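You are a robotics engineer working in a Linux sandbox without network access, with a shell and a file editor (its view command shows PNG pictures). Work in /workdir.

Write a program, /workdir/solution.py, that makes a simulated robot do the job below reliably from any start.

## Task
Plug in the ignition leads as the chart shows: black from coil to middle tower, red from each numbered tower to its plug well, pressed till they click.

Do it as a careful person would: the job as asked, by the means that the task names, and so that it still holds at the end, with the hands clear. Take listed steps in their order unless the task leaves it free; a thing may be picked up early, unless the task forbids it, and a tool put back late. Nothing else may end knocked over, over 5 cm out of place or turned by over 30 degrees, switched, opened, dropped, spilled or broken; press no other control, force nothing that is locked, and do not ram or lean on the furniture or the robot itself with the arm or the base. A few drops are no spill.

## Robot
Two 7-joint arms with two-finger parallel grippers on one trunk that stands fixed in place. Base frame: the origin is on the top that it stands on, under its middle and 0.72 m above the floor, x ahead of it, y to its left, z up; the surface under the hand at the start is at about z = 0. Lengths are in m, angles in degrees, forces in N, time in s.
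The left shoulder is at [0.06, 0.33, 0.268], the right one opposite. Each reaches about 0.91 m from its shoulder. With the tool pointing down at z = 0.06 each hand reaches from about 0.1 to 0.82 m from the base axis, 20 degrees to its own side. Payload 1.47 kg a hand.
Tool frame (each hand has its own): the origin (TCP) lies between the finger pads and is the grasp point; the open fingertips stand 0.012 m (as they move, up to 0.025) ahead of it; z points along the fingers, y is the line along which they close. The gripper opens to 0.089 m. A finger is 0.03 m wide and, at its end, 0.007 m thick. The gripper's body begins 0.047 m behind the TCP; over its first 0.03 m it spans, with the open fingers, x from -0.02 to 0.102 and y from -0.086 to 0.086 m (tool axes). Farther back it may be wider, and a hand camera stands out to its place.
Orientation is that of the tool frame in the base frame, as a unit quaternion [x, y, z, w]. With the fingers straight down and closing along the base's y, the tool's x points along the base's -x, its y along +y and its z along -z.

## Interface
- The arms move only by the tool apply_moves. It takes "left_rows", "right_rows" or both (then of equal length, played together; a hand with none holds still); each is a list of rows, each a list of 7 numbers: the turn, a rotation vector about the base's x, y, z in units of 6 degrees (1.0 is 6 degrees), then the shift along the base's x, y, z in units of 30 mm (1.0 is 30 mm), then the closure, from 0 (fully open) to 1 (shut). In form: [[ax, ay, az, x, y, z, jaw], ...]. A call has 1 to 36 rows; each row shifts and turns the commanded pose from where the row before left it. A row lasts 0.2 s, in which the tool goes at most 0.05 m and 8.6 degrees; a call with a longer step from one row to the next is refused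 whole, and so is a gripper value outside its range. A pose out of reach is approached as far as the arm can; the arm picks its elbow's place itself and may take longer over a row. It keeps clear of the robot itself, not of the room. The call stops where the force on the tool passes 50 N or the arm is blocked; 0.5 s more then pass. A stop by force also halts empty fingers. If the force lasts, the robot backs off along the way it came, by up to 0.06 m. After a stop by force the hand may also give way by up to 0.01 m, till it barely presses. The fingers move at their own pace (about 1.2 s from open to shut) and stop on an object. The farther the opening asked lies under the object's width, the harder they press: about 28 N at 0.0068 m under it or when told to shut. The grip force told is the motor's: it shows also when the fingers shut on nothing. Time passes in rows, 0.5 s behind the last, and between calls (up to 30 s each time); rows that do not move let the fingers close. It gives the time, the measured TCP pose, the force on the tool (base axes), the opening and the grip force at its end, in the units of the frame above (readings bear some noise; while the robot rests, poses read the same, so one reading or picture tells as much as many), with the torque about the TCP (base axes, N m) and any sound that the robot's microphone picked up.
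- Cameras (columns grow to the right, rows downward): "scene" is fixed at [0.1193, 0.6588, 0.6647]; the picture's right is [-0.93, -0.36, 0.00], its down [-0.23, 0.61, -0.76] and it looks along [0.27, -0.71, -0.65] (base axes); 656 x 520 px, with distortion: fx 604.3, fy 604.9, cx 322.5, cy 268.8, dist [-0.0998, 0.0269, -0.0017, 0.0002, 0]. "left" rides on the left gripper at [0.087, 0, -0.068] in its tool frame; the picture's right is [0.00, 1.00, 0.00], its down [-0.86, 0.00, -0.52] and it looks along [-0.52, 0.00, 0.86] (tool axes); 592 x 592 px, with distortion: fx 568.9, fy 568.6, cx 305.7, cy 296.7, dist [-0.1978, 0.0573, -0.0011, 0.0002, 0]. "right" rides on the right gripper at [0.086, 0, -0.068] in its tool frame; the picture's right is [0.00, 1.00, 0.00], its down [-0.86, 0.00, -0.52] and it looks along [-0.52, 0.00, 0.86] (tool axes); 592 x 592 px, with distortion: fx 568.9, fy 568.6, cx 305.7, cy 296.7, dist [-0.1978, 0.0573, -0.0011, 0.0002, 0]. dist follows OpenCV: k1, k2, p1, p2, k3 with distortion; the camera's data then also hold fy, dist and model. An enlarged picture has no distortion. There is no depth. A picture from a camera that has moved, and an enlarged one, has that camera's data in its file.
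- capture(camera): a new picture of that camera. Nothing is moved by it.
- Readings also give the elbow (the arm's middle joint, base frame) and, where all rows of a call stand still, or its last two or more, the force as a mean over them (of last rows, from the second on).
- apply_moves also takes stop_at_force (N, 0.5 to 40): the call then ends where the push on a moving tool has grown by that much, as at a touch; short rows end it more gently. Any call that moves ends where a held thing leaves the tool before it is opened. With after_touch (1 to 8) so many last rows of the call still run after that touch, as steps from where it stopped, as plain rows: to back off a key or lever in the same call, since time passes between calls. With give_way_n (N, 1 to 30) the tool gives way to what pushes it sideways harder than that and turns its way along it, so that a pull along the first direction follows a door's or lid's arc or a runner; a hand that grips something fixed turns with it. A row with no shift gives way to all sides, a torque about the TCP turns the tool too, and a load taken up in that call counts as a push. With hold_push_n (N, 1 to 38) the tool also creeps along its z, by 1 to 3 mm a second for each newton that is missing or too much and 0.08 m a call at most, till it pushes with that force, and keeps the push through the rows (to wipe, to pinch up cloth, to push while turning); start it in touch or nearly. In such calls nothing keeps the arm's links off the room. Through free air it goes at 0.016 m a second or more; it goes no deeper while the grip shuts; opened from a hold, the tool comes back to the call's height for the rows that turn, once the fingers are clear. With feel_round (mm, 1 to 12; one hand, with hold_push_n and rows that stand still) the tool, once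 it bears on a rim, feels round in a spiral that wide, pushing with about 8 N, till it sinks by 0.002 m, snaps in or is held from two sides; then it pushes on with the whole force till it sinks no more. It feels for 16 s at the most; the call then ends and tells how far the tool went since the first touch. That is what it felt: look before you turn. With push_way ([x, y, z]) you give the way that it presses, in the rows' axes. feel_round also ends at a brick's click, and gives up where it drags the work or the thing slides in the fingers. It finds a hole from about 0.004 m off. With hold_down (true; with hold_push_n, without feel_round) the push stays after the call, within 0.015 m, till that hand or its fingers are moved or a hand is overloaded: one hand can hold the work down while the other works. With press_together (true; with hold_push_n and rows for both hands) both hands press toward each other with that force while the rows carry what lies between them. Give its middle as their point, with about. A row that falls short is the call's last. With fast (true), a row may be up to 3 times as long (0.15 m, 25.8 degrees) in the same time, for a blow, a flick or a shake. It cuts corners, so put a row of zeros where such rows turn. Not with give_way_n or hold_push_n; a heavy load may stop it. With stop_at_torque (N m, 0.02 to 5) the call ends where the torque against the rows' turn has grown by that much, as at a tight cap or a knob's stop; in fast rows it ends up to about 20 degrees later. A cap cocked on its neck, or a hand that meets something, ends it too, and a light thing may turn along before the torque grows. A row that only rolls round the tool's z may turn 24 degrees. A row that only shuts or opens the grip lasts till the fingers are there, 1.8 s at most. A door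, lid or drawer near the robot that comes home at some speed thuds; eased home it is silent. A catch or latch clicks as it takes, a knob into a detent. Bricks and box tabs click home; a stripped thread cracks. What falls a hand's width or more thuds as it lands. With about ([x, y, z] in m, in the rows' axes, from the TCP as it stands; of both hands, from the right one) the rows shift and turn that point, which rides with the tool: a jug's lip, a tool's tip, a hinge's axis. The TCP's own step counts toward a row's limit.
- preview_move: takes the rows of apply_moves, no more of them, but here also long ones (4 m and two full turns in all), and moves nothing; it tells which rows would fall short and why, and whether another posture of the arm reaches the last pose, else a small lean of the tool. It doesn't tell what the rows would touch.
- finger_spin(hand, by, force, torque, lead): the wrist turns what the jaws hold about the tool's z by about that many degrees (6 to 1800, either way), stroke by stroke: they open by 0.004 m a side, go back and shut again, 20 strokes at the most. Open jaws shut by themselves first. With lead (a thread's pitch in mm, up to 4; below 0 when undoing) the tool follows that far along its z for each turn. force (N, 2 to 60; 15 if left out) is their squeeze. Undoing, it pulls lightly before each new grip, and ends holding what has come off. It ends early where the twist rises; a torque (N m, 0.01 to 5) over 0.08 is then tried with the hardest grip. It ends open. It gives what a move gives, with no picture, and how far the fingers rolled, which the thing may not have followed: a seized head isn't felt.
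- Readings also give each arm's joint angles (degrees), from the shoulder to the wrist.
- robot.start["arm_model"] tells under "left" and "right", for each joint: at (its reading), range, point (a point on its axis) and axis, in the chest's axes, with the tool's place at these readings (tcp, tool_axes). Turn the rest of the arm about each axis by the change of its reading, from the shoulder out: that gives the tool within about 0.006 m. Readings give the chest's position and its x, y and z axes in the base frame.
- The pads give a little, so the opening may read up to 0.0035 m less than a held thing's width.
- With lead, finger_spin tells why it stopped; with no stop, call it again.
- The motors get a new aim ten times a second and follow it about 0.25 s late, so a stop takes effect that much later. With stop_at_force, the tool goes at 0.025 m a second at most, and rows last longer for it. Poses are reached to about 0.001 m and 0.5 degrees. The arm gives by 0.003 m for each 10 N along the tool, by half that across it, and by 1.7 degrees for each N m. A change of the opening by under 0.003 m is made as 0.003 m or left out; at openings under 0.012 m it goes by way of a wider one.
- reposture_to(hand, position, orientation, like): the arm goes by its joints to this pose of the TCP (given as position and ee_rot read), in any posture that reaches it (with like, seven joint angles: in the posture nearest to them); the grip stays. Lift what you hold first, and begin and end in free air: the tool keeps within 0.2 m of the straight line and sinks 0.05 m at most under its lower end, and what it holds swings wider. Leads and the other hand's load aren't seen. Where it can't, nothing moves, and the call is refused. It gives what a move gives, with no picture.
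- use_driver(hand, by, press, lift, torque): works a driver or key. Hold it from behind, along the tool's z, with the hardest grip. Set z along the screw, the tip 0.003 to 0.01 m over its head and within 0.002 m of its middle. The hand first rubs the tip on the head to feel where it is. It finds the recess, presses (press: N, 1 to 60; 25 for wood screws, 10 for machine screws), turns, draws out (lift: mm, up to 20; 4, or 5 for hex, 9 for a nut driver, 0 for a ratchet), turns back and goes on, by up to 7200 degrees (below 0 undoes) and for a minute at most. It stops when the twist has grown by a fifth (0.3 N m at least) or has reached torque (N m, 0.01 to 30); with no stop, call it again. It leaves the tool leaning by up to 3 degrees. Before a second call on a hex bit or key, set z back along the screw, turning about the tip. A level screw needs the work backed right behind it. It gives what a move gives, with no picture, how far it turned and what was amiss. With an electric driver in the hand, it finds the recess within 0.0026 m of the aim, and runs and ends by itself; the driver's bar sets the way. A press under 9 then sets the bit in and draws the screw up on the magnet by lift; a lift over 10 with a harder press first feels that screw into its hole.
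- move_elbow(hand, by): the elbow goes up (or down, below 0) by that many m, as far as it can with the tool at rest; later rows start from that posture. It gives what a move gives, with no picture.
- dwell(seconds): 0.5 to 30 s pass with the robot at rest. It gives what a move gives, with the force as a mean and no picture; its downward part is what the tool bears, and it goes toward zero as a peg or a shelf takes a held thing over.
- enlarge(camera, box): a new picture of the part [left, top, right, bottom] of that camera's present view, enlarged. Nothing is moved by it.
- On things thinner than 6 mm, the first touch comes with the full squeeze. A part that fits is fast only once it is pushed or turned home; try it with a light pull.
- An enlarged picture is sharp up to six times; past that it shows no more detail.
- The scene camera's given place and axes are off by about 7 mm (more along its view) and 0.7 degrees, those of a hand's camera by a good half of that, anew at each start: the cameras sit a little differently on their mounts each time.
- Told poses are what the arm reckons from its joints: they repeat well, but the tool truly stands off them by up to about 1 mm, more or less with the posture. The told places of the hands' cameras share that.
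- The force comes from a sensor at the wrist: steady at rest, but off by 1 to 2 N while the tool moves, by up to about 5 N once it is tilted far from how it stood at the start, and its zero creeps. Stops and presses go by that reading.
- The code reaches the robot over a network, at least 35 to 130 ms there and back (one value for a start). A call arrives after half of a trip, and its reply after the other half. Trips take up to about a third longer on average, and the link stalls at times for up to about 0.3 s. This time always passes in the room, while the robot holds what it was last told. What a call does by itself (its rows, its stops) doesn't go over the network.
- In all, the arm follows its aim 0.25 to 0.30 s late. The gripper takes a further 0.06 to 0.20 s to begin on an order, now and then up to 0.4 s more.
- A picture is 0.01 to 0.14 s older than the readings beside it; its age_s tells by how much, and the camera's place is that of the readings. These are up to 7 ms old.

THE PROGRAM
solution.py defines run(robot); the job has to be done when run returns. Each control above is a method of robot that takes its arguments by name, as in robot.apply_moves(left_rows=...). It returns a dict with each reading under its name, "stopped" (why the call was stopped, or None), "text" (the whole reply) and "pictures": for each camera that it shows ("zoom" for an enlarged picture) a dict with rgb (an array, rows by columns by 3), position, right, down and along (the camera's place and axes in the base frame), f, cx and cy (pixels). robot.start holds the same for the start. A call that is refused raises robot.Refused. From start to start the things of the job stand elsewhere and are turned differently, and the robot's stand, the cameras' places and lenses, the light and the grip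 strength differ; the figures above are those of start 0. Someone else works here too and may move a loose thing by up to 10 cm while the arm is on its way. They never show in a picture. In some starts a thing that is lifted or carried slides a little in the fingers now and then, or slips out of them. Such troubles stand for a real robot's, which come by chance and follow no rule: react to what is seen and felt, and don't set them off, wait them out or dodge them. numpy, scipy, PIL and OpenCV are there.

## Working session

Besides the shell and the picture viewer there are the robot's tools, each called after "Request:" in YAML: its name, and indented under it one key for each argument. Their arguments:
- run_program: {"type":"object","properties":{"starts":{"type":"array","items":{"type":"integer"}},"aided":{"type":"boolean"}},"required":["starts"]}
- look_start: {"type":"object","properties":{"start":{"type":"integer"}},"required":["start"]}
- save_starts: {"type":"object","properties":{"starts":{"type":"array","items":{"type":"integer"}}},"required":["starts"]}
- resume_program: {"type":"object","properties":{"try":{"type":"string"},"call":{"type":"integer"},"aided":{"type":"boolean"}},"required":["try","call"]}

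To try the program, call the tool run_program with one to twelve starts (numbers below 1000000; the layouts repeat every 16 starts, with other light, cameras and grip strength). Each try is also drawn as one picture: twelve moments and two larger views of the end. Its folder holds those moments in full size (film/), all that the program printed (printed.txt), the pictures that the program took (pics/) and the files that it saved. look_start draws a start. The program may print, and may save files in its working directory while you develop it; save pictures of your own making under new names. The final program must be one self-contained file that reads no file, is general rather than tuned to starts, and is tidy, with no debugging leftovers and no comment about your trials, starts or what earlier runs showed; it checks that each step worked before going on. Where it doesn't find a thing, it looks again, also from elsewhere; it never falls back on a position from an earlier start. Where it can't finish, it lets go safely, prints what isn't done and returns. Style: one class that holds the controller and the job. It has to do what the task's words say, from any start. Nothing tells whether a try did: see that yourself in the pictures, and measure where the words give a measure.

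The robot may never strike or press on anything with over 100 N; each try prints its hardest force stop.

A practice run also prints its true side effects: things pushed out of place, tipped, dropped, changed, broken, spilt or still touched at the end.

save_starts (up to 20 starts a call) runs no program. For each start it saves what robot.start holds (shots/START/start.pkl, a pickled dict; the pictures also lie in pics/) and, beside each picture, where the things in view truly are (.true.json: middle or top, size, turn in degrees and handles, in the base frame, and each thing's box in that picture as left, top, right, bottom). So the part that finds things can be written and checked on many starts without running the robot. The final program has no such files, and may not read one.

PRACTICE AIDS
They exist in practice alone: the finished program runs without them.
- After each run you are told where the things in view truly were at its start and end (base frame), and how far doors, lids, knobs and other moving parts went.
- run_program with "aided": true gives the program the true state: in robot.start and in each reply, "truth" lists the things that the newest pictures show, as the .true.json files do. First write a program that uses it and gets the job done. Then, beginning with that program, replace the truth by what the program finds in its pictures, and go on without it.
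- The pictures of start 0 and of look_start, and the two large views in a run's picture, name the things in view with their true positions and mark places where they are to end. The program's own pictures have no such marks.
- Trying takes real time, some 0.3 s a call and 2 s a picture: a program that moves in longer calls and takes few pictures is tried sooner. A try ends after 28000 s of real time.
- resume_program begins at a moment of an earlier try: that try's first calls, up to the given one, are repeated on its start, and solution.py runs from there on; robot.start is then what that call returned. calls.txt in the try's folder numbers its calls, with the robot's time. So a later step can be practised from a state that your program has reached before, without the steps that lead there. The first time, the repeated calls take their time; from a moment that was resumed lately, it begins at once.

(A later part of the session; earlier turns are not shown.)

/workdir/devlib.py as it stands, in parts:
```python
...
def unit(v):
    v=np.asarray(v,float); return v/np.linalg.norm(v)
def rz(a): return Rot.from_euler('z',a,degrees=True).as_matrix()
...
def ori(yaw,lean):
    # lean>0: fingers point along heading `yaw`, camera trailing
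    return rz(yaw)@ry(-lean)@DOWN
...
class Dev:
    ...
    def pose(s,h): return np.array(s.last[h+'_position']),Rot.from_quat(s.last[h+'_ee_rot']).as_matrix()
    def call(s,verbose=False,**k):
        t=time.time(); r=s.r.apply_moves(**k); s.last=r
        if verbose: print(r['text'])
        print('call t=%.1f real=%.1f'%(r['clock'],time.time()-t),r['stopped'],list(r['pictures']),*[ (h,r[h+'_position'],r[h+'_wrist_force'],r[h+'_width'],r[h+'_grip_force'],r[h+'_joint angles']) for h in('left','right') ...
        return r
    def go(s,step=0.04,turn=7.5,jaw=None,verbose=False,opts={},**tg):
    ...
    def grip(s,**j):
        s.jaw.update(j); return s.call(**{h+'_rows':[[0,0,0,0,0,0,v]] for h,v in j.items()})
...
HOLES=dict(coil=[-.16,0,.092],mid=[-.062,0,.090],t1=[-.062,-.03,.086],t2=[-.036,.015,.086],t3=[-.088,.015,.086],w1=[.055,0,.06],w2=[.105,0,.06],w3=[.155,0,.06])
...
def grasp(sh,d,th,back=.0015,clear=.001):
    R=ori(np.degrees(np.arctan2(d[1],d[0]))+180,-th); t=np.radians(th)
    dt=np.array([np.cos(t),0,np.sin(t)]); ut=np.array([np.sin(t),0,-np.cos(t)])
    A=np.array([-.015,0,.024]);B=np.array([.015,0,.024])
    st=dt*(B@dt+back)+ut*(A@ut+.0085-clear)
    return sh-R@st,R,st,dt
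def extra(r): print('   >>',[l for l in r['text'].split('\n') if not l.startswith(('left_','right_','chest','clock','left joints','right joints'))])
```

View /workdir/v/a.jpg

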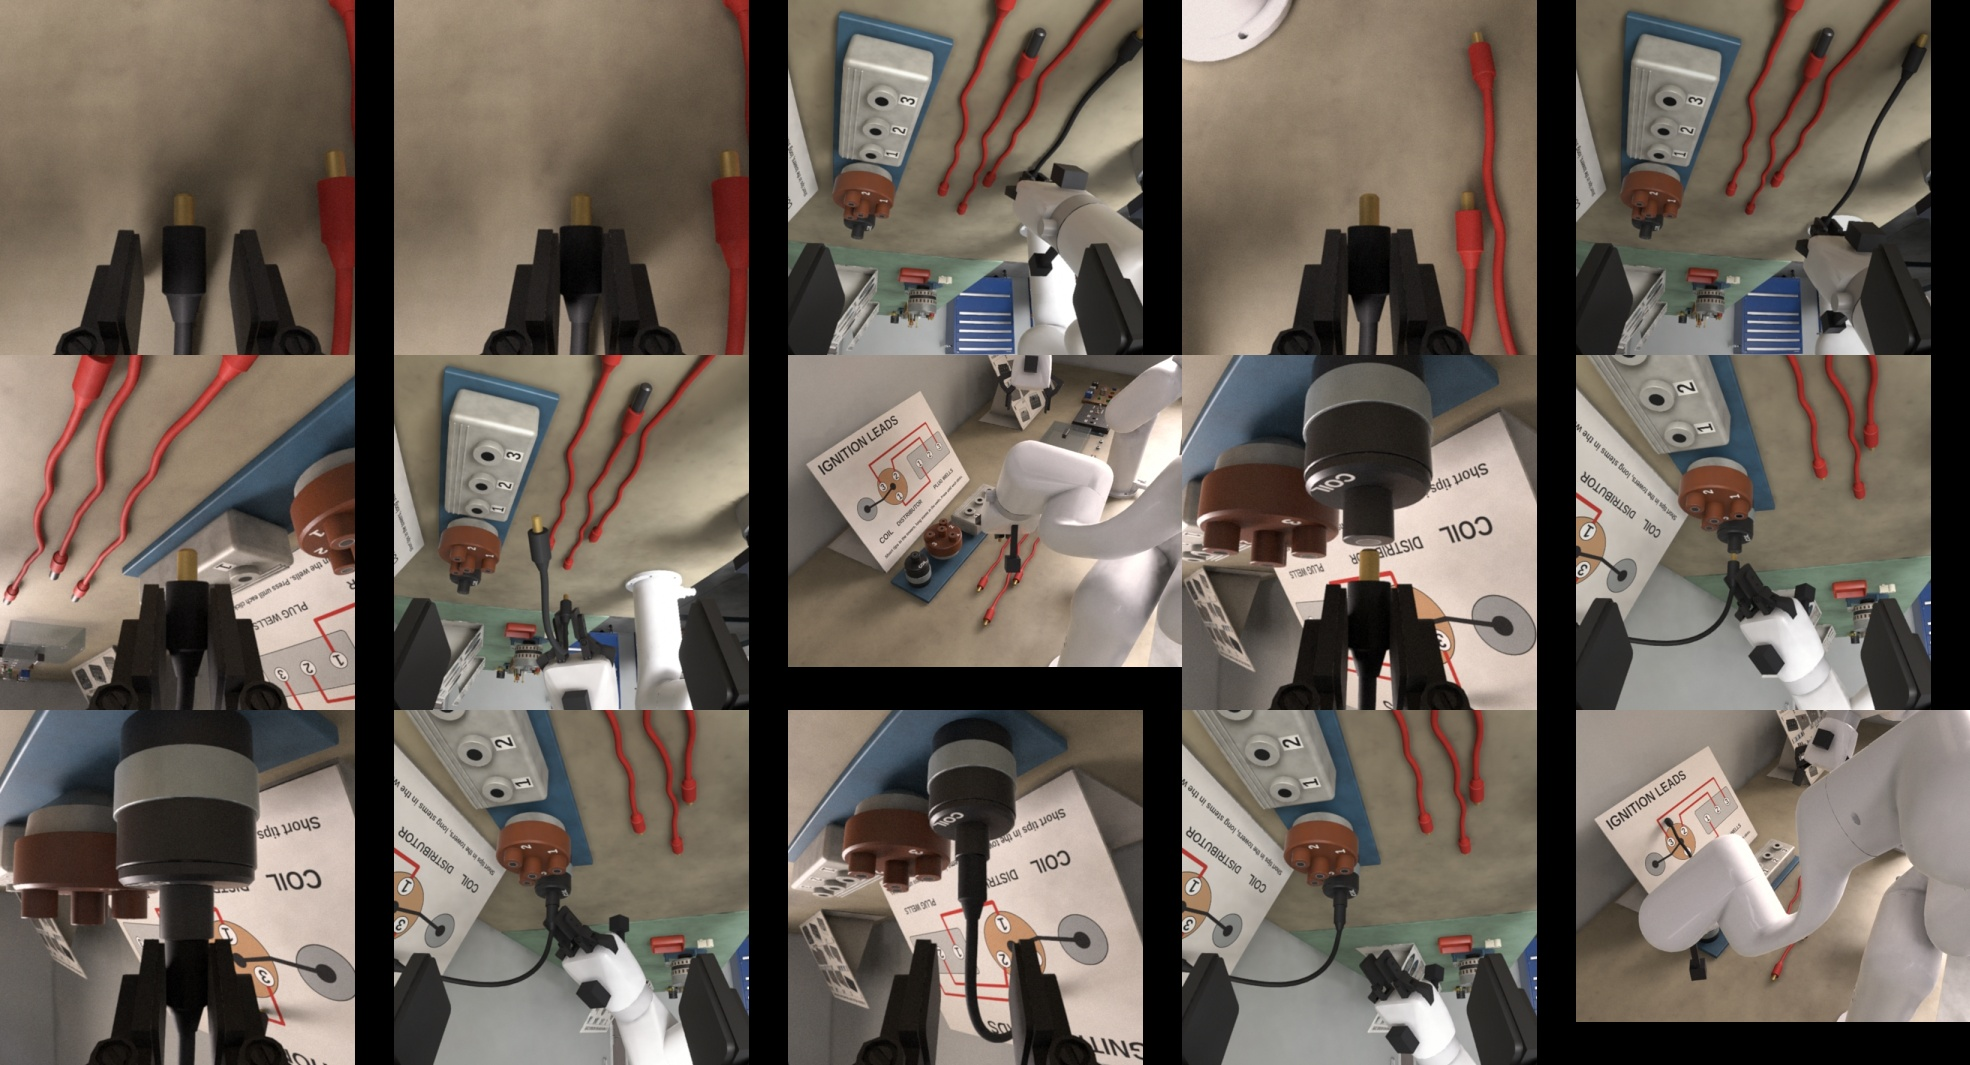

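```bash
cd /workdir; cat > kin.py <<'E'
from devlib import *
class Arm:
    def __init__(s,m,chest):
        s.at=np.radians(m['at']); s.lo,s.hi=np.radians(m['range']).T
        s.pt=np.array(m['point'])+chest; s.ax=np.array([unit(a) for a in m['axis']])
        s.tcp=np.array(m['tcp'])+chest; s.R=Rot.from_matrix(np.array(m['tool_axes']).T).as_matrix()
        s.K=np.array([np.cross(np.eye(3),a) for a in s.ax])
    def fk(s,q):
        q=np.atleast_2d(q); n=len(q); R=np.tile(np.eye(3),(n,1,1)); P=np.zeros((n,7,3)); A=np.zeros((n,7,3)); p=np.tile(s.pt[0],(n,1))
        for j in range(7):
            P[:,j]=p; A[:,j]=R@s.ax[j]; d=(q[:,j]-s.at[j])[:,None,None]
            R=R@(np.eye(3)+np.sin(d)*s.K[j]+(1-np.cos(d))*(s.K[j]@s.K[j]))
            p=p+R@((s.pt[j+1] if j<6 else s.tcp)-s.pt[j])
        return p,R@s.R,P,A
    def ik(s,p,R,q,it=40):
        q=np.atleast_2d(q).copy()
        for _ in range(it):
            p0,R0,P,A=s.fk(q)
            e=np.c_[p-p0,.3*Rot.from_matrix(R@R0.transpose(0,2,1)).as_rotvec()]
            J=np.concatenate([np.cross(A,p0[:,None]-P),.3*A],2)
            dq=(J@np.linalg.solve(J.transpose(0,2,1)@J+1e-4*np.eye(6),e[...,None]))[...,0]
            q=np.clip(q+dq*np.minimum(1,.5/abs(dq).max(1,keepdims=True).clip(1e-9)),s.lo,s.hi)
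        return q,np.linalg.norm(e,axis=1)<1e-3
E
cat > k1.py <<'E'
from kin import *
S=pickle.load(open('shots/0/start.pkl','rb'))
arms={h:Arm(S['arm_model'][h],np.array(S['chest position'])) for h in('left','right')}
for l in pickle.load(open('runs/004_start0/log.pkl','rb'))[::4]:
    for h in arms: print((arms[h].fk(np.radians(l['read'][h+'_joint angles']))[0][0]-l['read'][h+'_position']).round(4),end=' ')
print()
rng=np.random.default_rng(0); _,_,st,dt=grasp(np.zeros(3),[0,1,0],45)
for name,c,yaw in[('L0',[.42,.06,0],-100),('L4',[.381,-.147,0],-95),('L13',[.41,.143,0],-78),('L9',[.45,-.04,0],-81)]:
  for h,k,hd in[('left','t3',50),('left','t2',130),('right','t2',130),('right','w2',130),('right','mid',160)]:
    a=arms[h]; R=ori(yaw+hd,45); p=np.array(c)+rz(yaw)@HOLES[k]-R@st
    q=rng.uniform(a.lo,a.hi,(1500,7)); q[:,0]*=.6; q[:,2]*=.6
    q,ok=a.ik(p,R,q); P=a.fk(q)[2]; mg=np.degrees(np.minimum(q-a.lo,a.hi-q).min(1))
    ok&=(mg>8)&(abs(q[:,0])<2)&(abs(q[:,2])<2)
    o=[]
    for lab,sel in[('6+7+',(q[:,5]>0)&(q[:,6]>0)),('6+7-',(q[:,5]>0)&(q[:,6]<0)),('6-5+',(q[:,5]<0)&(q[:,4]>0))]:
        i=np.where(ok&sel)[0]
        if len(i): i=i[P[i,3,2].argmax()]; o.append(f'{lab} {np.degrees(q[i]).round().astype(int).tolist()} ez {P[i,3,2]:.2f} wz {P[i,4,2]:.2f}')
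    print(name,h,k,hd,' | '.join(o))
E
python3 k1.py
```

```text
[-0.0003  0.      0.    ] [0.0002 0.     0.0001] [0.0006 0.0003 0.0002] [ 0.0002 -0.0001 -0.    ] [0.0004 0.0002 0.0001] [ 0.0002 -0.0001 -0.    ] [ 0.0003  0.0004 -0.0002] [ 0.0003 -0.      0.0003] 
L0 left t3 50 6+7+ [22, -9, 0, 154, 110, 20, 48] ez 0.57 wz 0.33 | 6+7- [99, -40, -100, 147, -131, 0, -112] ez 0.49 wz 0.27 | 6-5+ [99, -25, -76, 147, 132, 0, 12] ez 0.54 wz 0.34
L0 left t2 130 6+7- [56, 5, -5, 139, -64, 50, -49] ez 0.56 wz 0.32 | 6-5+ [61, 31, 3, 116, 119, -56, 139] ez 0.49 wz 0.25
L0 right t2 130 6+7+ [-55, -45, 114, 126, 115, 8, 117] ez 0.46 wz 0.27 | 6+7- [43, 14, 4, 128, -113, 14, -55] ez 0.54 wz 0.32 | 6-5+ [74, 21, -10, 135, 58, -26, 154] ez 0.52 wz 0.24
L0 right w2 130 6+7+ [-49, -10, 93, 146, -166, 10, 3] ez 0.56 wz 0.32 | 6+7- [86, -1, -47, 148, -150, 14, -23] ez 0.56 wz 0.31 | 6-5+ [19, 14, 36, 164, 33, -45, 167] ez 0.54 wz 0.21
L0 right mid 160 6+7+ [62, 16, -8, 123, 126, 7, 51] ez 0.53 wz 0.33 | 6+7- [-2, 28, 45, 118, -142, 0, -66] ez 0.51 wz 0.32 | 6-5+ [32, 19, 22, 118, 144, 0, 26] ez 0.53 wz 0.34
L4 left t3 50 6+7+ [100, 13, -47, 131, 167, 4, 26] ez 0.55 wz 0.34 | 6+7- [38, 8, 8, 131, -159, 5, -21] ez 0.55 wz 0.34 | 6-5+ [35, 12, 20, 153, 20, -31, 167] ez 0.54 wz 0.24
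L4 left t2 130 6+7- [72, 33, -2, 97, -45, 71, -51] ez 0.48 wz 0.32
L4 right t2 130 6+7+ [24, -12, 11, 155, 167, 8, 15] ez 0.57 wz 0.34 | 6+7- [68, -16, -43, 155, -167, 8, -27] ez 0.56 wz 0.34 | 6-5+ [-55, 35, 100, 172, 44, -49, 128] ez 0.51 wz 0.26
L4 right w2 130 6+7+ [28, -28, -20, 173, 125, 13, 30] ez 0.55 wz 0.31 | 6+7- [49, -32, -49, 168, 144, 4, -1] ez 0.53 wz 0.32
L4 right mid 160 6+7+ [33, -14, -2, 159, 102, 23, 52] ez 0.57 wz 0.33 | 6+7- [-80, 46, 82, 156, -106, 3, -148] ez 0.47 wz 0.25 | 6-5+ [99, -30, -65, 154, 112, -1, 30] ez 0.53 wz 0.34
L13 left t3 50 6+7+ [23, -23, -4, 165, 140, 9, 32] ez 0.56 wz 0.34 | 6+7- [45, -24, -35, 161, 162, 4, -3] ez 0.55 wz 0.34 | 6-5+ [-73, 100, 102, 172, 58, -85, 68] ez 0.23 wz 0.31
L13 left t2 130 6+7- [57, 2, -10, 142, -54, 60, -43] ez 0.56 wz 0.33 | 6-5+ [52, 30, 4, 119, 128, -62, 147] ez 0.50 wz 0.24
L13 right t2 130 6+7+ [85, 27, -24, 111, 136, 0, 59] ez 0.51 wz 0.32 | 6+7- [40, 24, 10, 112, -132, 1, -53] ez 0.51 wz 0.32 | 6-5+ [56, 24, 4, 132, 18, -21, 167] ez 0.52 wz 0.24
L13 right w2 130 6+7+ [54, 12, -7, 132, 152, 10, 25] ez 0.54 wz 0.31 | 6+7- [-12, 21, 51, 130, -167, 7, -35] ez 0.53 wz 0.31 | 6-5+ [6, 21, 36, 152, 2, -33, 162] ez 0.53 wz 0.21
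L13 right mid 160 6+7+ [58, 22, -1, 117, 93, 18, 69] ez 0.52 wz 0.31 | 6+7- [-5, 45, 53, 118, -75, 0, -158] ez 0.45 wz 0.24 | 6-5+ [16, 30, 47, 118, 75, 0, 74] ez 0.50 wz 0.31
L9 left t3 50 6+7+ [-61, -13, 102, 139, 165, 6, 32] ez 0.55 wz 0.34 | 6+7- [8, 2, 25, 140, -159, 7, -20] ez 0.56 wz 0.34 | 6-5+ [9, 8, 35, 160, 23, -34, 167] ez 0.55 wz 0.24
L9 left t2 130 6+7- [60, 28, -1, 105, -45, 71, -48] ez 0.50 wz 0.33 | 6-5+ [58, 62, 6, 58, 133, -84, 127] ez 0.36 wz 0.26
L9 right t2 130 6+7+ [55, 7, -12, 135, 139, 9, 37] ez 0.55 wz 0.33 | 6+7- [-13, 13, 51, 130, 166, 3, -1] ez 0.55 wz 0.34 | 6-5+ [-19, 17, 55, 154, 1, -28, 159] ez 0.54 wz 0.24
L9 right w2 130 6+7+ [-11, -1, 32, 150, 118, 23, 39] ez 0.56 wz 0.31 | 6+7- [-66, 25, 85, 143, 143, 3, -2] ez 0.53 wz 0.32 | 6-5+ [112, -35, -102, 164, 1, -24, 128] ez 0.50 wz 0.23
L9 right mid 160 6+7+ [35, 6, 0, 137, 89, 29, 57] ez 0.55 wz 0.32 | 6-5+ [-44, 34, 83, 144, 43, 0, 85] ez 0.51 wz 0.30
```

```bash
cd /workdir; cut -c1-110 runs/004_start0/calls.txt | sed -n 15,24p; cat > e3.py <<'E'
def run(robot):
    d=Dev(robot); d.call=lambda verbose=False,**k: setattr(d,'last',robot.apply_moves(**k)) or d.last
    def show(tag,r):
        b=[t for t in r['truth'] if 'boot' in t['name'] and abs(t['centre'][0]-.448)<.02]
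        print(tag,r['clock'],r['left_position'],r['left_wrist_force'],r['left_wrist_torque'],r['left_width'],r.get('heard'),(r['stopped'] or '')[:50],[(t['centre'],t['tilt']) for t in b])
    p0,R=d.pose('left')
    for i in range(20):
        r=d.call(left_rows=[[0,0,0,0,0,-1/30,1]]); show('down',r)
        if r.get('heard'): break
    robot.capture(camera='left')
    for i in range(2): show('down',d.call(left_rows=[[0,0,0,0,0,-1/30,1]]))
    for i in range(12): show('up',d.call(left_rows=[[0,0,0,0,0,2/30,1]]))
    robot.capture(camera='left')
    show('back',d.go(left=(p0+[0,0,.06],R)))
    a=Arm(ARM['left'],np.array([0,0,.268]))
    _,_,st,dt=grasp(np.zeros(3),[0,1,0],45)
    q=np.radians(d.last['left_joint angles'])
    for pos,hd,seed in[([.42,.15,.17],300,None),([.42,.12,.17],310,[30,0,0,150,95,20,60]),([.42,.10,.2],330,[40,10,0,140,110,0,75]),([.40,.10,.22],350,[45,15,0,135,115,-20,95]),([.40,.10,.22],375,[55,20,0,125,119,-40,120]),([.40,.10,.22],390,[61,31,3,116,119,-56,139])]:
        R=ori(hd,45); p=pos-R@st
        q,ok=a.ik(p,R,q if seed is None else np.radians(seed)); t=time.time()
        try:
            r=robot.reposture_to(hand='left',position=p.tolist(),orientation=Rot.from_matrix(R).as_quat().tolist(),like=np.degrees(q[0]).tolist()); d.last=r
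            print(ok,np.degrees(q[0]).round(1),r['left_joint angles'],(r['left_position']-p).round(4),r['clock'],round(time.time()-t,1)); extra(r)
        except robot.Refused as e: print('refused',e)
    print(robot.preview_move(left_rows=[[0,0,-1,0,0,0,1]]*20))
E
python3 - <<'E'
import pickle
S=pickle.load(open('/workdir/shots/0/start.pkl','rb')); open('/workdir/armconst.py','w').write('ARM='+repr(S['arm_model'])+'\n')
E
(cat devlib.py armconst.py; tail -n +2 kin.py; cat e3.py) > solution.py
```

```text
15 21.4 s capture
16 21.5 s capture
17 21.7 s capture
18 23.6 s apply_moves
19 24.5 s apply_moves
20 24.6 s capture
21 24.7 s capture
22 26.4 s apply_moves
23 30.8 s apply_moves
24 30.9 s capture
```

Request:
resume_program:
  try: "004_start0"
  call: 19
  aided: true

```text
start 0: the program ran to its end; ended at 59 s after 44 calls; force stops 0; side effects: ig coil lead a is still touched; picture: runs/005_start0/film.png
truly, at the start (base frame, m): coil lead middle [0.167, -0.025, 0.005]; short lead boot middle [0.175, 0.115, 0.009], turned 25.0 degrees; short lead boot middle [0.16, -0.164, 0.009], turned 175.0 degrees; spark plug lead middle [0.226, -0.054, 0.005]; short lead boot middle [0.24, 0.13, 0.009], turned 168.0 degrees; long lead boot middle [0.203, -0.246, 0.009], turned -14.0 degrees; spark plug lead middle [0.262, 0.067, 0.005]; short lead boot middle [0.265, 0.252, 0.009], turned 4.0 degrees; long lead boot middle [0.256, -0.126, 0.009], turned 179.0 degrees; spark plug lead middle [0.302, -0.007, 0.005]; short lead boot middle [0.31, 0.177, 0.009], turned -1.0 degrees; long lead boot middle [0.294, -0.2, 0.009], turned 180.0 degrees; ignition rig middle [0.42, 0.06, 0.046], turned -100.0 degrees; ignition chart middle [0.61,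 0.009, 0.133], turned -95.0 degrees
truly, at the end (base frame, m): coil lead middle [0.496, 0.091, 0.26]; short lead boot middle [0.421, 0.119, 0.18], turned -54.0 degrees; short lead boot middle [0.621, 0.056, 0.25], turned 49.0 degrees; spark plug lead middle [0.227, -0.054, 0.005]; short lead boot middle [0.24, 0.13, 0.009], turned -3.0 degrees; spark plug lead middle [0.262, 0.067, 0.005]; short lead boot middle [0.265, 0.252, 0.009], turned 4.0 degrees; spark plug lead middle [0.302, -0.007, 0.005]; short lead boot middle [0.31, 0.177, 0.009], turned -1.0 degrees; ignition rig middle [0.42, 0.06, 0.046], turned -100.0 degrees; ignition chart middle [0.61, 0.009, 0.133], turned -95.0 degrees
0.0006 -0.0008] 57.9 2.2
   >> []
refused it found no way there; nothing moved
refused it found no way there; nothing moved
refused it found no way there; nothing moved
refused it found no way there; nothing moved
{'stopped': None, 'text': 'every row is in reach', 'every row is in reach': '', 'truth': [{'name': 'coil lead', 'centre': [0.496, 0.091, 0.26], 'corners': [[0.421, 0.118, 0.204], [0.601, 0.063, 0.259], [0.601, 0.063, 0.259], [0.421, 0.118, 0.204]], 'top_z': 0.278}, {'name': 'short lead boot', 'centre': [0.421, 0.119, 0.18], 'size': [0.017, 0.017, 0.049], 'yaw': -54.0, 'tilt': 2, 'foot_top_z': [0.156, 0.205]}, {'name': 'short lead boot', 'centre': [0.621, 0.056, 0.25], 'size': [0.017, 0.017, 0.049], 'yaw': 49.0, 'tilt': 69, 'foot_top_z': [0.23, 0.27]}, {'name': 'spark plug lead', 'centre': [0.227, -0.054, 0.005], 'corners': [[0.239, 0.107, 0.009], [0.209, -0.214, 0.009], [0.209, -0.214, 0.009], [0.239, 0.107, 0.009]], 'top_z': 0.009}, {'name': 'short lead boot', 'centre': [0.24, 0.13, 0.009], 'size': [0.017, 0.017, 0.049], 'yaw': -3.0, 'tilt': 90, 'foot_top_z': [0.0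, 0.017]}, {'name': 'long lead boot', 'centre': [0.204, -0.245, 0.009], 'size': [0.017, 0.017, 0.066], 'yaw': -9.0, 'tilt': 90, 'foot_top_z': [0.0, 0.017]}, {'name': 'spark plug lead', 'centre': [0.262, 0.067, 0.005], 'corners': [[0.265, 0.229, 0.009], [0.257, -0.094, 0.009], [0.257, -0.094, 0.009], [0.265, 0.229, 0.009]], 'top_z': 0.009}, {'name': 'short lead boot', 'centre': [0.265, 0.252, 0.009], 'size': [0.017, 0.017, 0.049], 'yaw': 4.0, 'tilt': 90, 'foot_top_z': [0.0, 0.017]}, {'name': 'long lead boot', 'centre': [0.256, -0.126, 0.009], 'size': [0.017, 0.017, 0.066], 'yaw': 179.0, 'tilt': 90, 'foot_top_z': [0.0, 0.017]}, {'name': 'spark plug lead', 'centre': [0.302, -0.007, 0.005], 'corners': [[0.309, 0.154, 0.009], [0.296, -0.169, 0.009], [0.296, -0.169, 0.009], [0.309, 0.154, 0.009]], 'top_z': 0.009}, {'name': 'short lead boot', 'centre': [0.31, 0.177, 0.009], 'size': [0.017, 0.017, 0.049], 'yaw': -1.0, 'tilt': 90, 'foot_top_z': [0.0, 0.017]}, {'name': 'long lead boot', 'centre': [0.294, -0.2, 0.009], 'size': [0.017, 0.017, 0.066], 'yaw': 180.0, 'tilt': 90, 'foot_top_z': [0.0, 0.017]}, {'name': 'ignition rig', 'centre': [0.42, 0.06, 0.046], 'size': [0.4, 0.11, 0.092], 'yaw': -100.0, 'tilt': 0, 'foot_top_z': [0.0, 0.092]}, {'name': 'ignition chart', 'centre': [0.61, 0.009, 0.133], 'size': [0.42, 0.193, 0.265], 'yaw': -95.0, 'tilt': 0, 'foot_top_z': [0.0, 0.265]}], 'pictures': {}}
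```

```bash
cd /workdir; cut -c1-200 $(ls -d runs/* | tail -1)/printed.txt | head -48
```

```text
down 25.3 [0.4374, 0.2349, 0.1384] [0.0, -0.2, -0.2] [0.07, 0.03, 0.02] 0.0166 None  [([0.448, 0.217, 0.12], 1)]
down 26.2 [0.437, 0.2353, 0.1369] [0.0, -0.1, -0.2] [0.06, 0.04, 0.02] 0.0166 None  [([0.448, 0.217, 0.119], 1)]
down 27.1 [0.4373, 0.2352, 0.136] [0.0, -0.2, -0.2] [0.07, 0.04, 0.02] 0.0166 None  [([0.448, 0.217, 0.117], 1)]
down 27.9 [0.4372, 0.2352, 0.1348] [0.0, -0.1, -0.2] [0.07, 0.04, 0.02] 0.0166 None  [([0.448, 0.217, 0.116], 1)]
down 28.8 [0.4373, 0.235, 0.1336] [0.0, -0.2, -0.2] [0.06, 0.03, 0.02] 0.0166 None  [([0.448, 0.217, 0.115], 1)]
down 29.7 [0.4373, 0.2351, 0.1335] [-1.1, -0.2, 2.5] [0.01, 0.04, 0.0] 0.0166 None  [([0.448, 0.217, 0.115], 1)]
down 30.6 [0.4372, 0.2353, 0.1324] [-0.5, -0.4, 2.3] [0.03, 0.05, -0.02] 0.0166 None  [([0.448, 0.217, 0.114], 2)]
down 31.4 [0.4372, 0.2354, 0.1322] [-0.5, -0.6, 3.0] [-0.01, 0.02, 0.0] 0.0166 None  [([0.448, 0.217, 0.114], 2)]
down 32.3 [0.4372, 0.2356, 0.1315] [-1.1, -0.8, 4.1] [0.0, 0.03, 0.01] 0.0166 None  [([0.448, 0.217, 0.113], 2)]
down 33.2 [0.4373, 0.2356, 0.1312] [-1.4, -0.6, 5.1] [-0.05, 0.05, -0.03] 0.0166 None  [([0.448, 0.217, 0.113], 2)]
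down 34.0 [0.4372, 0.2353, 0.1292] [-1.6, 1.0, 4.3] [0.04, 0.08, -0.02] 0.0166 None  [([0.448, 0.217, 0.111], 2)]
down 34.9 [0.4373, 0.2354, 0.1287] [-1.1, -0.5, 4.7] [-0.02, 0.07, -0.03] 0.0166 None  [([0.448, 0.217, 0.11], 2)]
down 35.8 [0.4374, 0.2354, 0.128] [-2.1, -0.6, 6.9] [-0.07, 0.07, -0.04] 0.0166 None  [([0.448, 0.217, 0.11], 2)]
down 36.6 [0.4375, 0.2353, 0.1277] [-3.6, 1.1, 8.2] [-0.05, 0.1, -0.05] 0.0166 None  [([0.448, 0.217, 0.109], 2)]
down 37.5 [0.4373, 0.2356, 0.1274] [-3.7, -0.3, 10.1] [-0.13, 0.09, -0.06] 0.0166 None  [([0.448, 0.217, 0.109], 2)]
down 38.4 [0.4373, 0.2356, 0.1269] [-4.7, -0.4, 12.0] [-0.17, 0.08, -0.07] 0.0166 None  [([0.448, 0.217, 0.109], 2)]
down 39.3 [0.4373, 0.2356, 0.1269] [-4.6, -0.4, 11.8] [-0.19, 0.08, -0.07] 0.0166 None  [([0.448, 0.217, 0.109], 2)]
down 40.1 [0.4375, 0.2354, 0.1266] [-5.5, -0.2, 14.5] [-0.24, 0.1, -0.11] 0.0166 None  [([0.448, 0.217, 0.108], 2)]
down 41.0 [0.4375, 0.2355, 0.1263] [-4.5, 0.4, 15.7] [-0.24, 0.04, -0.07] 0.0166 None  [([0.448, 0.217, 0.108], 2)]
down 41.9 [0.4375, 0.2354, 0.1262] [-4.7, 0.4, 15.7] [-0.26, 0.03, -0.07] 0.0166 None  [([0.448, 0.217, 0.108], 2)]
down 42.9 [0.4376, 0.2355, 0.126] [-5.5, 0.6, 17.9] [-0.29, 0.04, -0.1] 0.0166 None  [([0.448, 0.217, 0.108], 3)]
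down 43.8 [0.4377, 0.2355, 0.1257] [-6.5, 0.8, 19.9] [-0.36, 0.03, -0.11] 0.0166 None  [([0.448, 0.217, 0.108], 3)]
up 44.6 [0.4377, 0.2354, 0.1256] [-4.7, 0.6, 15.9] [-0.32, 0.0, -0.11] 0.0166 None  [([0.448, 0.217, 0.108], 3)]
up 45.5 [0.4377, 0.2353, 0.1256] [-2.6, 0.1, 11.4] [-0.25, -0.05, -0.06] 0.0166 None  [([0.448, 0.217, 0.108], 3)]
up 46.5 [0.4376, 0.2352, 0.1257] [-1.0, -0.2, 7.1] [-0.2, -0.04, -0.01] 0.0166 None  [([0.448, 0.217, 0.108], 3)]
up 47.3 [0.4377, 0.2352, 0.1258] [-0.4, -0.7, 3.4] [-0.13, -0.06, -0.02] 0.0166 None  [([0.448, 0.217, 0.108], 3)]
up 48.2 [0.4375, 0.2351, 0.1259] [3.9, -0.4, -2.2] [0.01, -0.11, 0.03] 0.0166 None  [([0.448, 0.217, 0.108], 3)]
up 49.1 [0.4375, 0.2351, 0.126] [4.3, -0.6, -5.9] [0.07, -0.09, 0.05] 0.0166 None  [([0.448, 0.217, 0.108], 3)]
up 50.0 [0.4373, 0.235, 0.1281] [3.7, -0.6, -5.5] [0.12, -0.09, 0.08] 0.0166 None  [([0.448, 0.217, 0.11], 3)]
up 50.8 [0.4375, 0.2351, 0.1301] [3.1, -0.7, -5.1] [0.09, -0.09, 0.07] 0.0166 None  [([0.448, 0.217, 0.112], 3)]
up 51.7 [0.4372, 0.2355, 0.1341] [0.1, -0.1, -0.3] [0.05, 0.05, -0.01] 0.0166 None  [([0.448, 0.217, 0.116], 2)]
up 52.6 [0.4375, 0.2352, 0.1362] [0.1, -0.1, -0.4] [0.05, 0.04, -0.01] 0.0166 None  [([0.448, 0.217, 0.118], 2)]
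up 53.4 [0.4373, 0.2352, 0.1383] [0.1, -0.2, -0.3] [0.06, 0.04, 0.0] 0.0166 None  [([0.448, 0.217, 0.12], 2)]
up 54.3 [0.4375, 0.2352, 0.1406] [0.0, -0.2, -0.4] [0.05, 0.03, 0.01] 0.0166 None  [([0.448, 0.217, 0.122], 3)]
back 55.6 [0.4366, 0.2353, 0.1984] [-0.1, -0.2, -0.4] [0.06, 0.02, 0.01] 0.0166 None  [([0.447, 0.217, 0.18], 3)]
[ True] [ 16.5 -29.7  -0.9 160.8  67.4  31.9  81.3] [16.4, -29.9, -0.5, 161.0, 68.0, 31.7, 81.1] [-0.0005 -0.0005 -0.0003] 56.7 1.9
   >> []
[ True] [ 29.3 -29.    2.2 162.   76.6  14.3  91. ] [28.9, -28.9, 3.0, 162.0, 77.7, 14.1, 90.4] [-0.0003 -0.0006 -0.0008] 57.9 2.2
   >> []
refused it found no way there; nothing moved
refused it found no way there; nothing moved
refused it found no way there; nothing moved
refused it found no way there; nothing moved
{'stopped': None, 'text': 'every row is in reach', 'every row is in reach': '', 'truth': [{'name': 'coil lead', 'centre': [0.496, 0.091, 0.26], 'corners': [[0.421, 0.118, 0.204], [0.601, 0.063, 0.259]
```

```bash
cd /workdir; cat > e4.py <<'E'
def run(robot):
    d=Dev(robot); d.call=lambda verbose=False,**k: setattr(d,'last',robot.apply_moves(**k)) or d.last
    def show(tag,r):
        b=[t for t in r['truth'] if 'boot' in t['name'] and abs(t['centre'][0]-.448)<.02]
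        print(tag,r['clock'],r['left_position'],r['left_wrist_force'],r['left_wrist_torque'],r['left_width'],r.get('heard'),(r['stopped'] or '')[:20],[(t['centre'],t['tilt']) for t in b])
    p0,R=d.pose('left')
    show('a',d.call(left_rows=[[0,0,0,0,0,-2/30,1]]*15,stop_at_force=12))
    for i in range(22):
        f=np.array(d.last['left_wrist_force']); s=np.clip(f*.3,-1.5,1.5)/30
        r=d.call(left_rows=[[0,0,0,s[0],s[1],-1.5/30,1]]); show('down',r)
        if r['left_wrist_force'][2]>42: break
    robot.capture(camera='left')
    show('relax',d.call(left_rows=[[0,0,0,0,0,.5*r['left_wrist_force'][2]/30,1]]))
    show('open',d.grip(left=.7))
    d.go(left=(d.pose('left')[0]-R[:,2]*.08,R),right=([.3,-.4,.3],None))
    a=Arm(ARM['left'],np.array([0,0,.268]))
    _,_,st,dt=grasp(np.zeros(3),[0,1,0],45)
    q=np.radians(d.last['left_joint angles'])
    for pos,hd,seed in[([.38,.05,.2],300,None),([.38,.05,.2],310,[30,0,0,150,95,20,60]),([.38,.05,.2],320,[30,0,0,150,95,10,60]),([.38,.05,.2],330,[40,10,0,140,110,0,75]),([.38,.05,.2],350,[45,15,0,135,115,-20,95]),([.38,.05,.2],375,[55,20,0,125,119,-40,120]),([.38,.05,.2],390,[61,31,3,116,119,-56,139])]:
        R=ori(hd,45); p=pos-R@st
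        q,ok=a.ik(p,R,q if seed is None else np.radians(seed)); t=time.time()
        try:
            r=robot.reposture_to(hand='left',position=p.tolist(),orientation=Rot.from_matrix(R).as_quat().tolist(),like=np.degrees(q[0]).tolist()); d.last=r
            print(ok,np.degrees(q[0]).round(1),r['left_joint angles'],(r['left_position']-p).round(4),r['clock'],round(time.time()-t,1))
        except robot.Refused as e: print('refused',ok,np.degrees(q[0]).round(1),e)
    for hd in range(300,410,15):
        R=ori(hd,45); p=[.38,.05,.2]-R@st; r=d.go(left=(p,R)); print(hd,r['left_joint angles'],(r['left_position']-p).round(4),r['stopped']); extra(r)
    print('.'*3000)
E
(cat devlib.py armconst.py; tail -n +2 kin.py; cat e4.py) > solution.py
```

```text
(no output)
```

Request:
resume_program:
  try: "004_start0"
  call: 19
  aided: true

```text
start 0: the program ran to its end; ended at 73 s after 41 calls; force stops 0; side effects: none; picture: runs/006_start0/film.png
truly, at the start (base frame, m): coil lead middle [0.167, -0.025, 0.005]; short lead boot middle [0.175, 0.115, 0.009], turned 25.0 degrees; short lead boot middle [0.16, -0.164, 0.009], turned 175.0 degrees; spark plug lead middle [0.226, -0.054, 0.005]; short lead boot middle [0.24, 0.13, 0.009], turned 168.0 degrees; long lead boot middle [0.203, -0.246, 0.009], turned -14.0 degrees; spark plug lead middle [0.262, 0.067, 0.005]; short lead boot middle [0.265, 0.252, 0.009], turned 4.0 degrees; long lead boot middle [0.256, -0.126, 0.009], turned 179.0 degrees; spark plug lead middle [0.302, -0.007, 0.005]; short lead boot middle [0.31, 0.177, 0.009], turned -1.0 degrees; long lead boot middle [0.294, -0.2, 0.009], turned 180.0 degrees; ignition rig middle [0.42, 0.06, 0.046], turned -100.0 degrees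; ignition chart middle [0.61, 0.009, 0.133], turned -95.0 degrees
truly, at the end (base frame, m): coil lead middle [0.496, 0.161, 0.189]; short lead boot middle [0.444, 0.218, 0.104], turned -64.0 degrees; short lead boot middle [0.59, 0.07, 0.188], turned 5.0 degrees; spark plug lead middle [0.227, -0.054, 0.005]; short lead boot middle [0.24, 0.13, 0.009], turned -3.0 degrees; long lead boot middle [0.204, -0.245, 0.009], turned -9.0 degrees; spark plug lead middle [0.262, 0.067, 0.005]; short lead boot middle [0.265, 0.252, 0.009], turned 4.0 degrees; long lead boot middle [0.256, -0.126, 0.009], turned 179.0 degrees; spark plug lead middle [0.302, -0.007, 0.005]; short lead boot middle [0.31, 0.177, 0.009], turned -1.0 degrees; long lead boot middle [0.294, -0.2, 0.009], turned 180.0 degrees; ignition rig middle [0.419, 0.061, 0.046], turned -99.0 degrees; ignition chart middle [0.61, 0.009, 0.133], turned -95.0 degrees; fuse box lid middle [0.264, -0.512, 0.03], turned -95.0 degrees
.................................................................................................................................................................................................................................................................................................................................................................................................................................................................................................................................................................................................................................................................................................................................................................................................................................................................................................................................................................................................................................................................................................................................................................................................................................................................................................................................................................................................................................................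..................................................................................................................................................................................................................................................................................................................................................................................................................................................................................................................................................................................................................................................................................................................................................................................................................................................................................................................................................................................................................................................................................................................................................
```

```bash
cd /workdir; cut -c1-200 $(ls -d runs/* | tail -1)/printed.txt | grep -v '>> \[\]' | head -48
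```

```text
a 27.0 [0.4376, 0.2351, 0.1273] [1.1, -1.1, -0.1] [-0.02, 0.0, 0.0] 0.0166 None stopped in row 10 (l [([0.448, 0.217, 0.109], 3)]
down 27.9 [0.4376, 0.2351, 0.1273] [-0.7, -0.6, 2.9] [-0.03, 0.03, -0.02] 0.0166 None  [([0.448, 0.217, 0.109], 3)]
down 28.7 [0.4376, 0.2351, 0.1272] [-2.3, 1.6, 7.2] [-0.04, 0.05, -0.03] 0.0166 None  [([0.448, 0.217, 0.109], 3)]
down 29.6 [0.4375, 0.2352, 0.1272] [-1.9, 0.1, 8.7] [-0.11, 0.04, -0.05] 0.0166 None  [([0.448, 0.217, 0.109], 3)]
down 30.5 [0.4374, 0.2352, 0.127] [-2.3, 0.4, 12.2] [-0.16, 0.0, -0.04] 0.0166 None  [([0.448, 0.217, 0.109], 3)]
down 31.4 [0.4373, 0.2353, 0.1268] [-1.7, -0.9, 13.4] [-0.24, -0.02, -0.06] 0.0166 None  [([0.448, 0.217, 0.109], 3)]
down 32.2 [0.4372, 0.2352, 0.1264] [-2.1, 0.8, 15.3] [-0.2, -0.05, -0.04] 0.0166 None  [([0.448, 0.217, 0.108], 3)]
down 33.1 [0.4372, 0.2353, 0.1261] [-1.9, -0.4, 16.9] [-0.24, -0.05, -0.05] 0.0166 None  [([0.448, 0.217, 0.108], 3)]
down 34.0 [0.4371, 0.2353, 0.1252] [-1.8, -0.1, 19.6] [-0.32, -0.1, -0.04] 0.0166 None  [([0.448, 0.217, 0.108], 3)]
down 34.8 [0.437, 0.2354, 0.1229] [-0.6, -0.1, 16.9] [-0.29, -0.15, 0.01] 0.0166 snap  [([0.448, 0.217, 0.105], 3)]
down 35.7 [0.437, 0.2355, 0.1224] [-0.7, -0.1, 17.2] [-0.3, -0.14, 0.0] 0.0166 None  [([0.448, 0.217, 0.104], 3)]
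down 36.6 [0.4373, 0.2355, 0.1216] [-2.2, 0.4, 20.2] [-0.36, -0.12, -0.02] 0.0166 None  [([0.448, 0.217, 0.104], 2)]
down 37.4 [0.4372, 0.2355, 0.1215] [-1.5, 0.8, 21.4] [-0.41, -0.15, 0.01] 0.0166 None  [([0.448, 0.217, 0.104], 2)]
down 38.3 [0.4371, 0.2357, 0.1213] [-2.2, -0.4, 25.2] [-0.53, -0.18, -0.01] 0.0166 None  [([0.448, 0.217, 0.104], 2)]
down 39.2 [0.437, 0.2358, 0.1212] [-1.4, -0.1, 26.5] [-0.56, -0.24, 0.0] 0.0166 None  [([0.448, 0.217, 0.104], 2)]
down 40.0 [0.4369, 0.2362, 0.121] [-2.9, 0.4, 30.8] [-0.65, -0.21, -0.04] 0.0166 None  [([0.448, 0.217, 0.104], 1)]
down 40.9 [0.4368, 0.2363, 0.1209] [-2.5, 0.6, 32.4] [-0.68, -0.26, -0.02] 0.0166 None  [([0.448, 0.217, 0.104], 1)]
down 41.8 [0.4367, 0.2364, 0.1208] [-1.6, 1.1, 33.6] [-0.7, -0.31, 0.0] 0.0166 None  [([0.448, 0.218, 0.104], 1)]
down 42.7 [0.4364, 0.2366, 0.1206] [-2.6, -0.3, 37.6] [-0.78, -0.36, -0.03] 0.0166 None  [([0.448, 0.218, 0.104], 0)]
down 43.5 [0.4364, 0.2366, 0.1205] [-2.9, 1.5, 40.2] [-0.75, -0.33, -0.05] 0.0166 None  [([0.448, 0.218, 0.104], 0)]
down 44.4 [0.4363, 0.2366, 0.1204] [-0.7, 0.0, 40.9] [-0.75, -0.35, -0.01] 0.017 None  [([0.448, 0.218, 0.104], 0)]
down 45.3 [0.4365, 0.2368, 0.1194] [-1.3, -0.4, 42.9] [-0.83, -0.39, 0.01] 0.017 None  [([0.448, 0.218, 0.104], 0)]
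relax 46.3 [0.4331, 0.2373, 0.1193] [15.4, -0.8, -3.0] [0.19, -0.2, 0.25] 0.0166 None  [([0.445, 0.219, 0.104], 2)]
open 48.4 [0.4327, 0.2371, 0.119] [0.1, -0.2, 0.1] [0.04, 0.01, 0.0] 0.0266 None  [([0.444, 0.219, 0.104], 1)]
[ True] [ 23.2 -33.1  16.5 159.6  72.3  23.6  99.2] [22.2, -33.4, 17.3, 159.6, 72.4, 24.3, 99.3] [-0.0006  0.0001  0.0003] 52.5 1.5
[ True] [ 34.4 -32.7  14.1 162.7  64.9   8.8 118.1] [33.3, -32.8, 15.1, 162.6, 65.6, 9.3, 117.5] [ 0.0001 -0.0002  0.    ] 53.7 0.9
[ True] [ 23.8 -34.2  30.5 163.5  63.5   5.6 135.1] [24.3, -34.1, 29.8, 163.7, 61.8, 5.4, 136.5] [ 0.0003  0.0005 -0.0004] 54.9 1.0
[ True] [ 38.1 -18.7  22.4 144.2 131.1 -20.1  73.6] [37.4, -18.6, 23.2, 144.1, 131.0, -20.2, 74.0] [-0.0001  0.0004 -0.0003] 57.1 1.7
[ True] [ 75.3  -5.2  -2.4 139.  114.3 -44.  111.8] [72.0, -5.1, 0.7, 138.8, 114.7, -43.7, 111.8] [-0.0001 -0.0001 -0.0002] 58.8 1.5
[ True] [ 67.   11.6   6.6 120.  124.9 -61.8 121.9] [66.2, 11.8, 7.5, 119.8, 124.9, -62.1, 121.8] [-0.0001 -0.0006  0.0003] 60.0 1.0
[ True] [ 63.1  21.4   9.2 107.1 129.8 -72.6 127. ] [62.8, 21.4, 9.7, 107.1, 129.7, -72.7, 127.0] [-0.0002 -0.0003 -0.0001] 61.1 0.9
300 [103.4, -39.4, -50.0, 143.0, 125.6, -25.8, 30.3] [-0.0005  0.0005 -0.0001] None
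315 [78.2, -24.9, -22.2, 146.1, 126.4, -19.1, 54.9] [ 0.0002 -0.0005 -0.0005] None
330 [53.3, -17.8, 10.8, 146.8, 118.3, -23.8, 87.0] [0.0005 0.0001 0.0005] None
345 [49.9, -9.1, 20.7, 141.3, 116.5, -37.2, 105.5] [-0.0006  0.0001  0.    ] None
360 [50.4, 1.7, 23.4, 131.7, 118.7, -51.3, 116.3] [ 0.0004 -0.0002  0.0004] None
375 [51.8, 12.3, 23.4, 120.8, 121.6, -64.1, 124.5] [-0.      0.0002 -0.0006] None
390 [55.3, 22.0, 18.7, 107.4, 127.1, -74.8, 129.3] [-0.0002  0.0002  0.0004] None
405 [55.4, 31.4, 16.6, 93.6, 131.9, -84.8, 133.9] [-0.0002 -0.0005  0.0005] None
........................................................................................................................................................................................................
```

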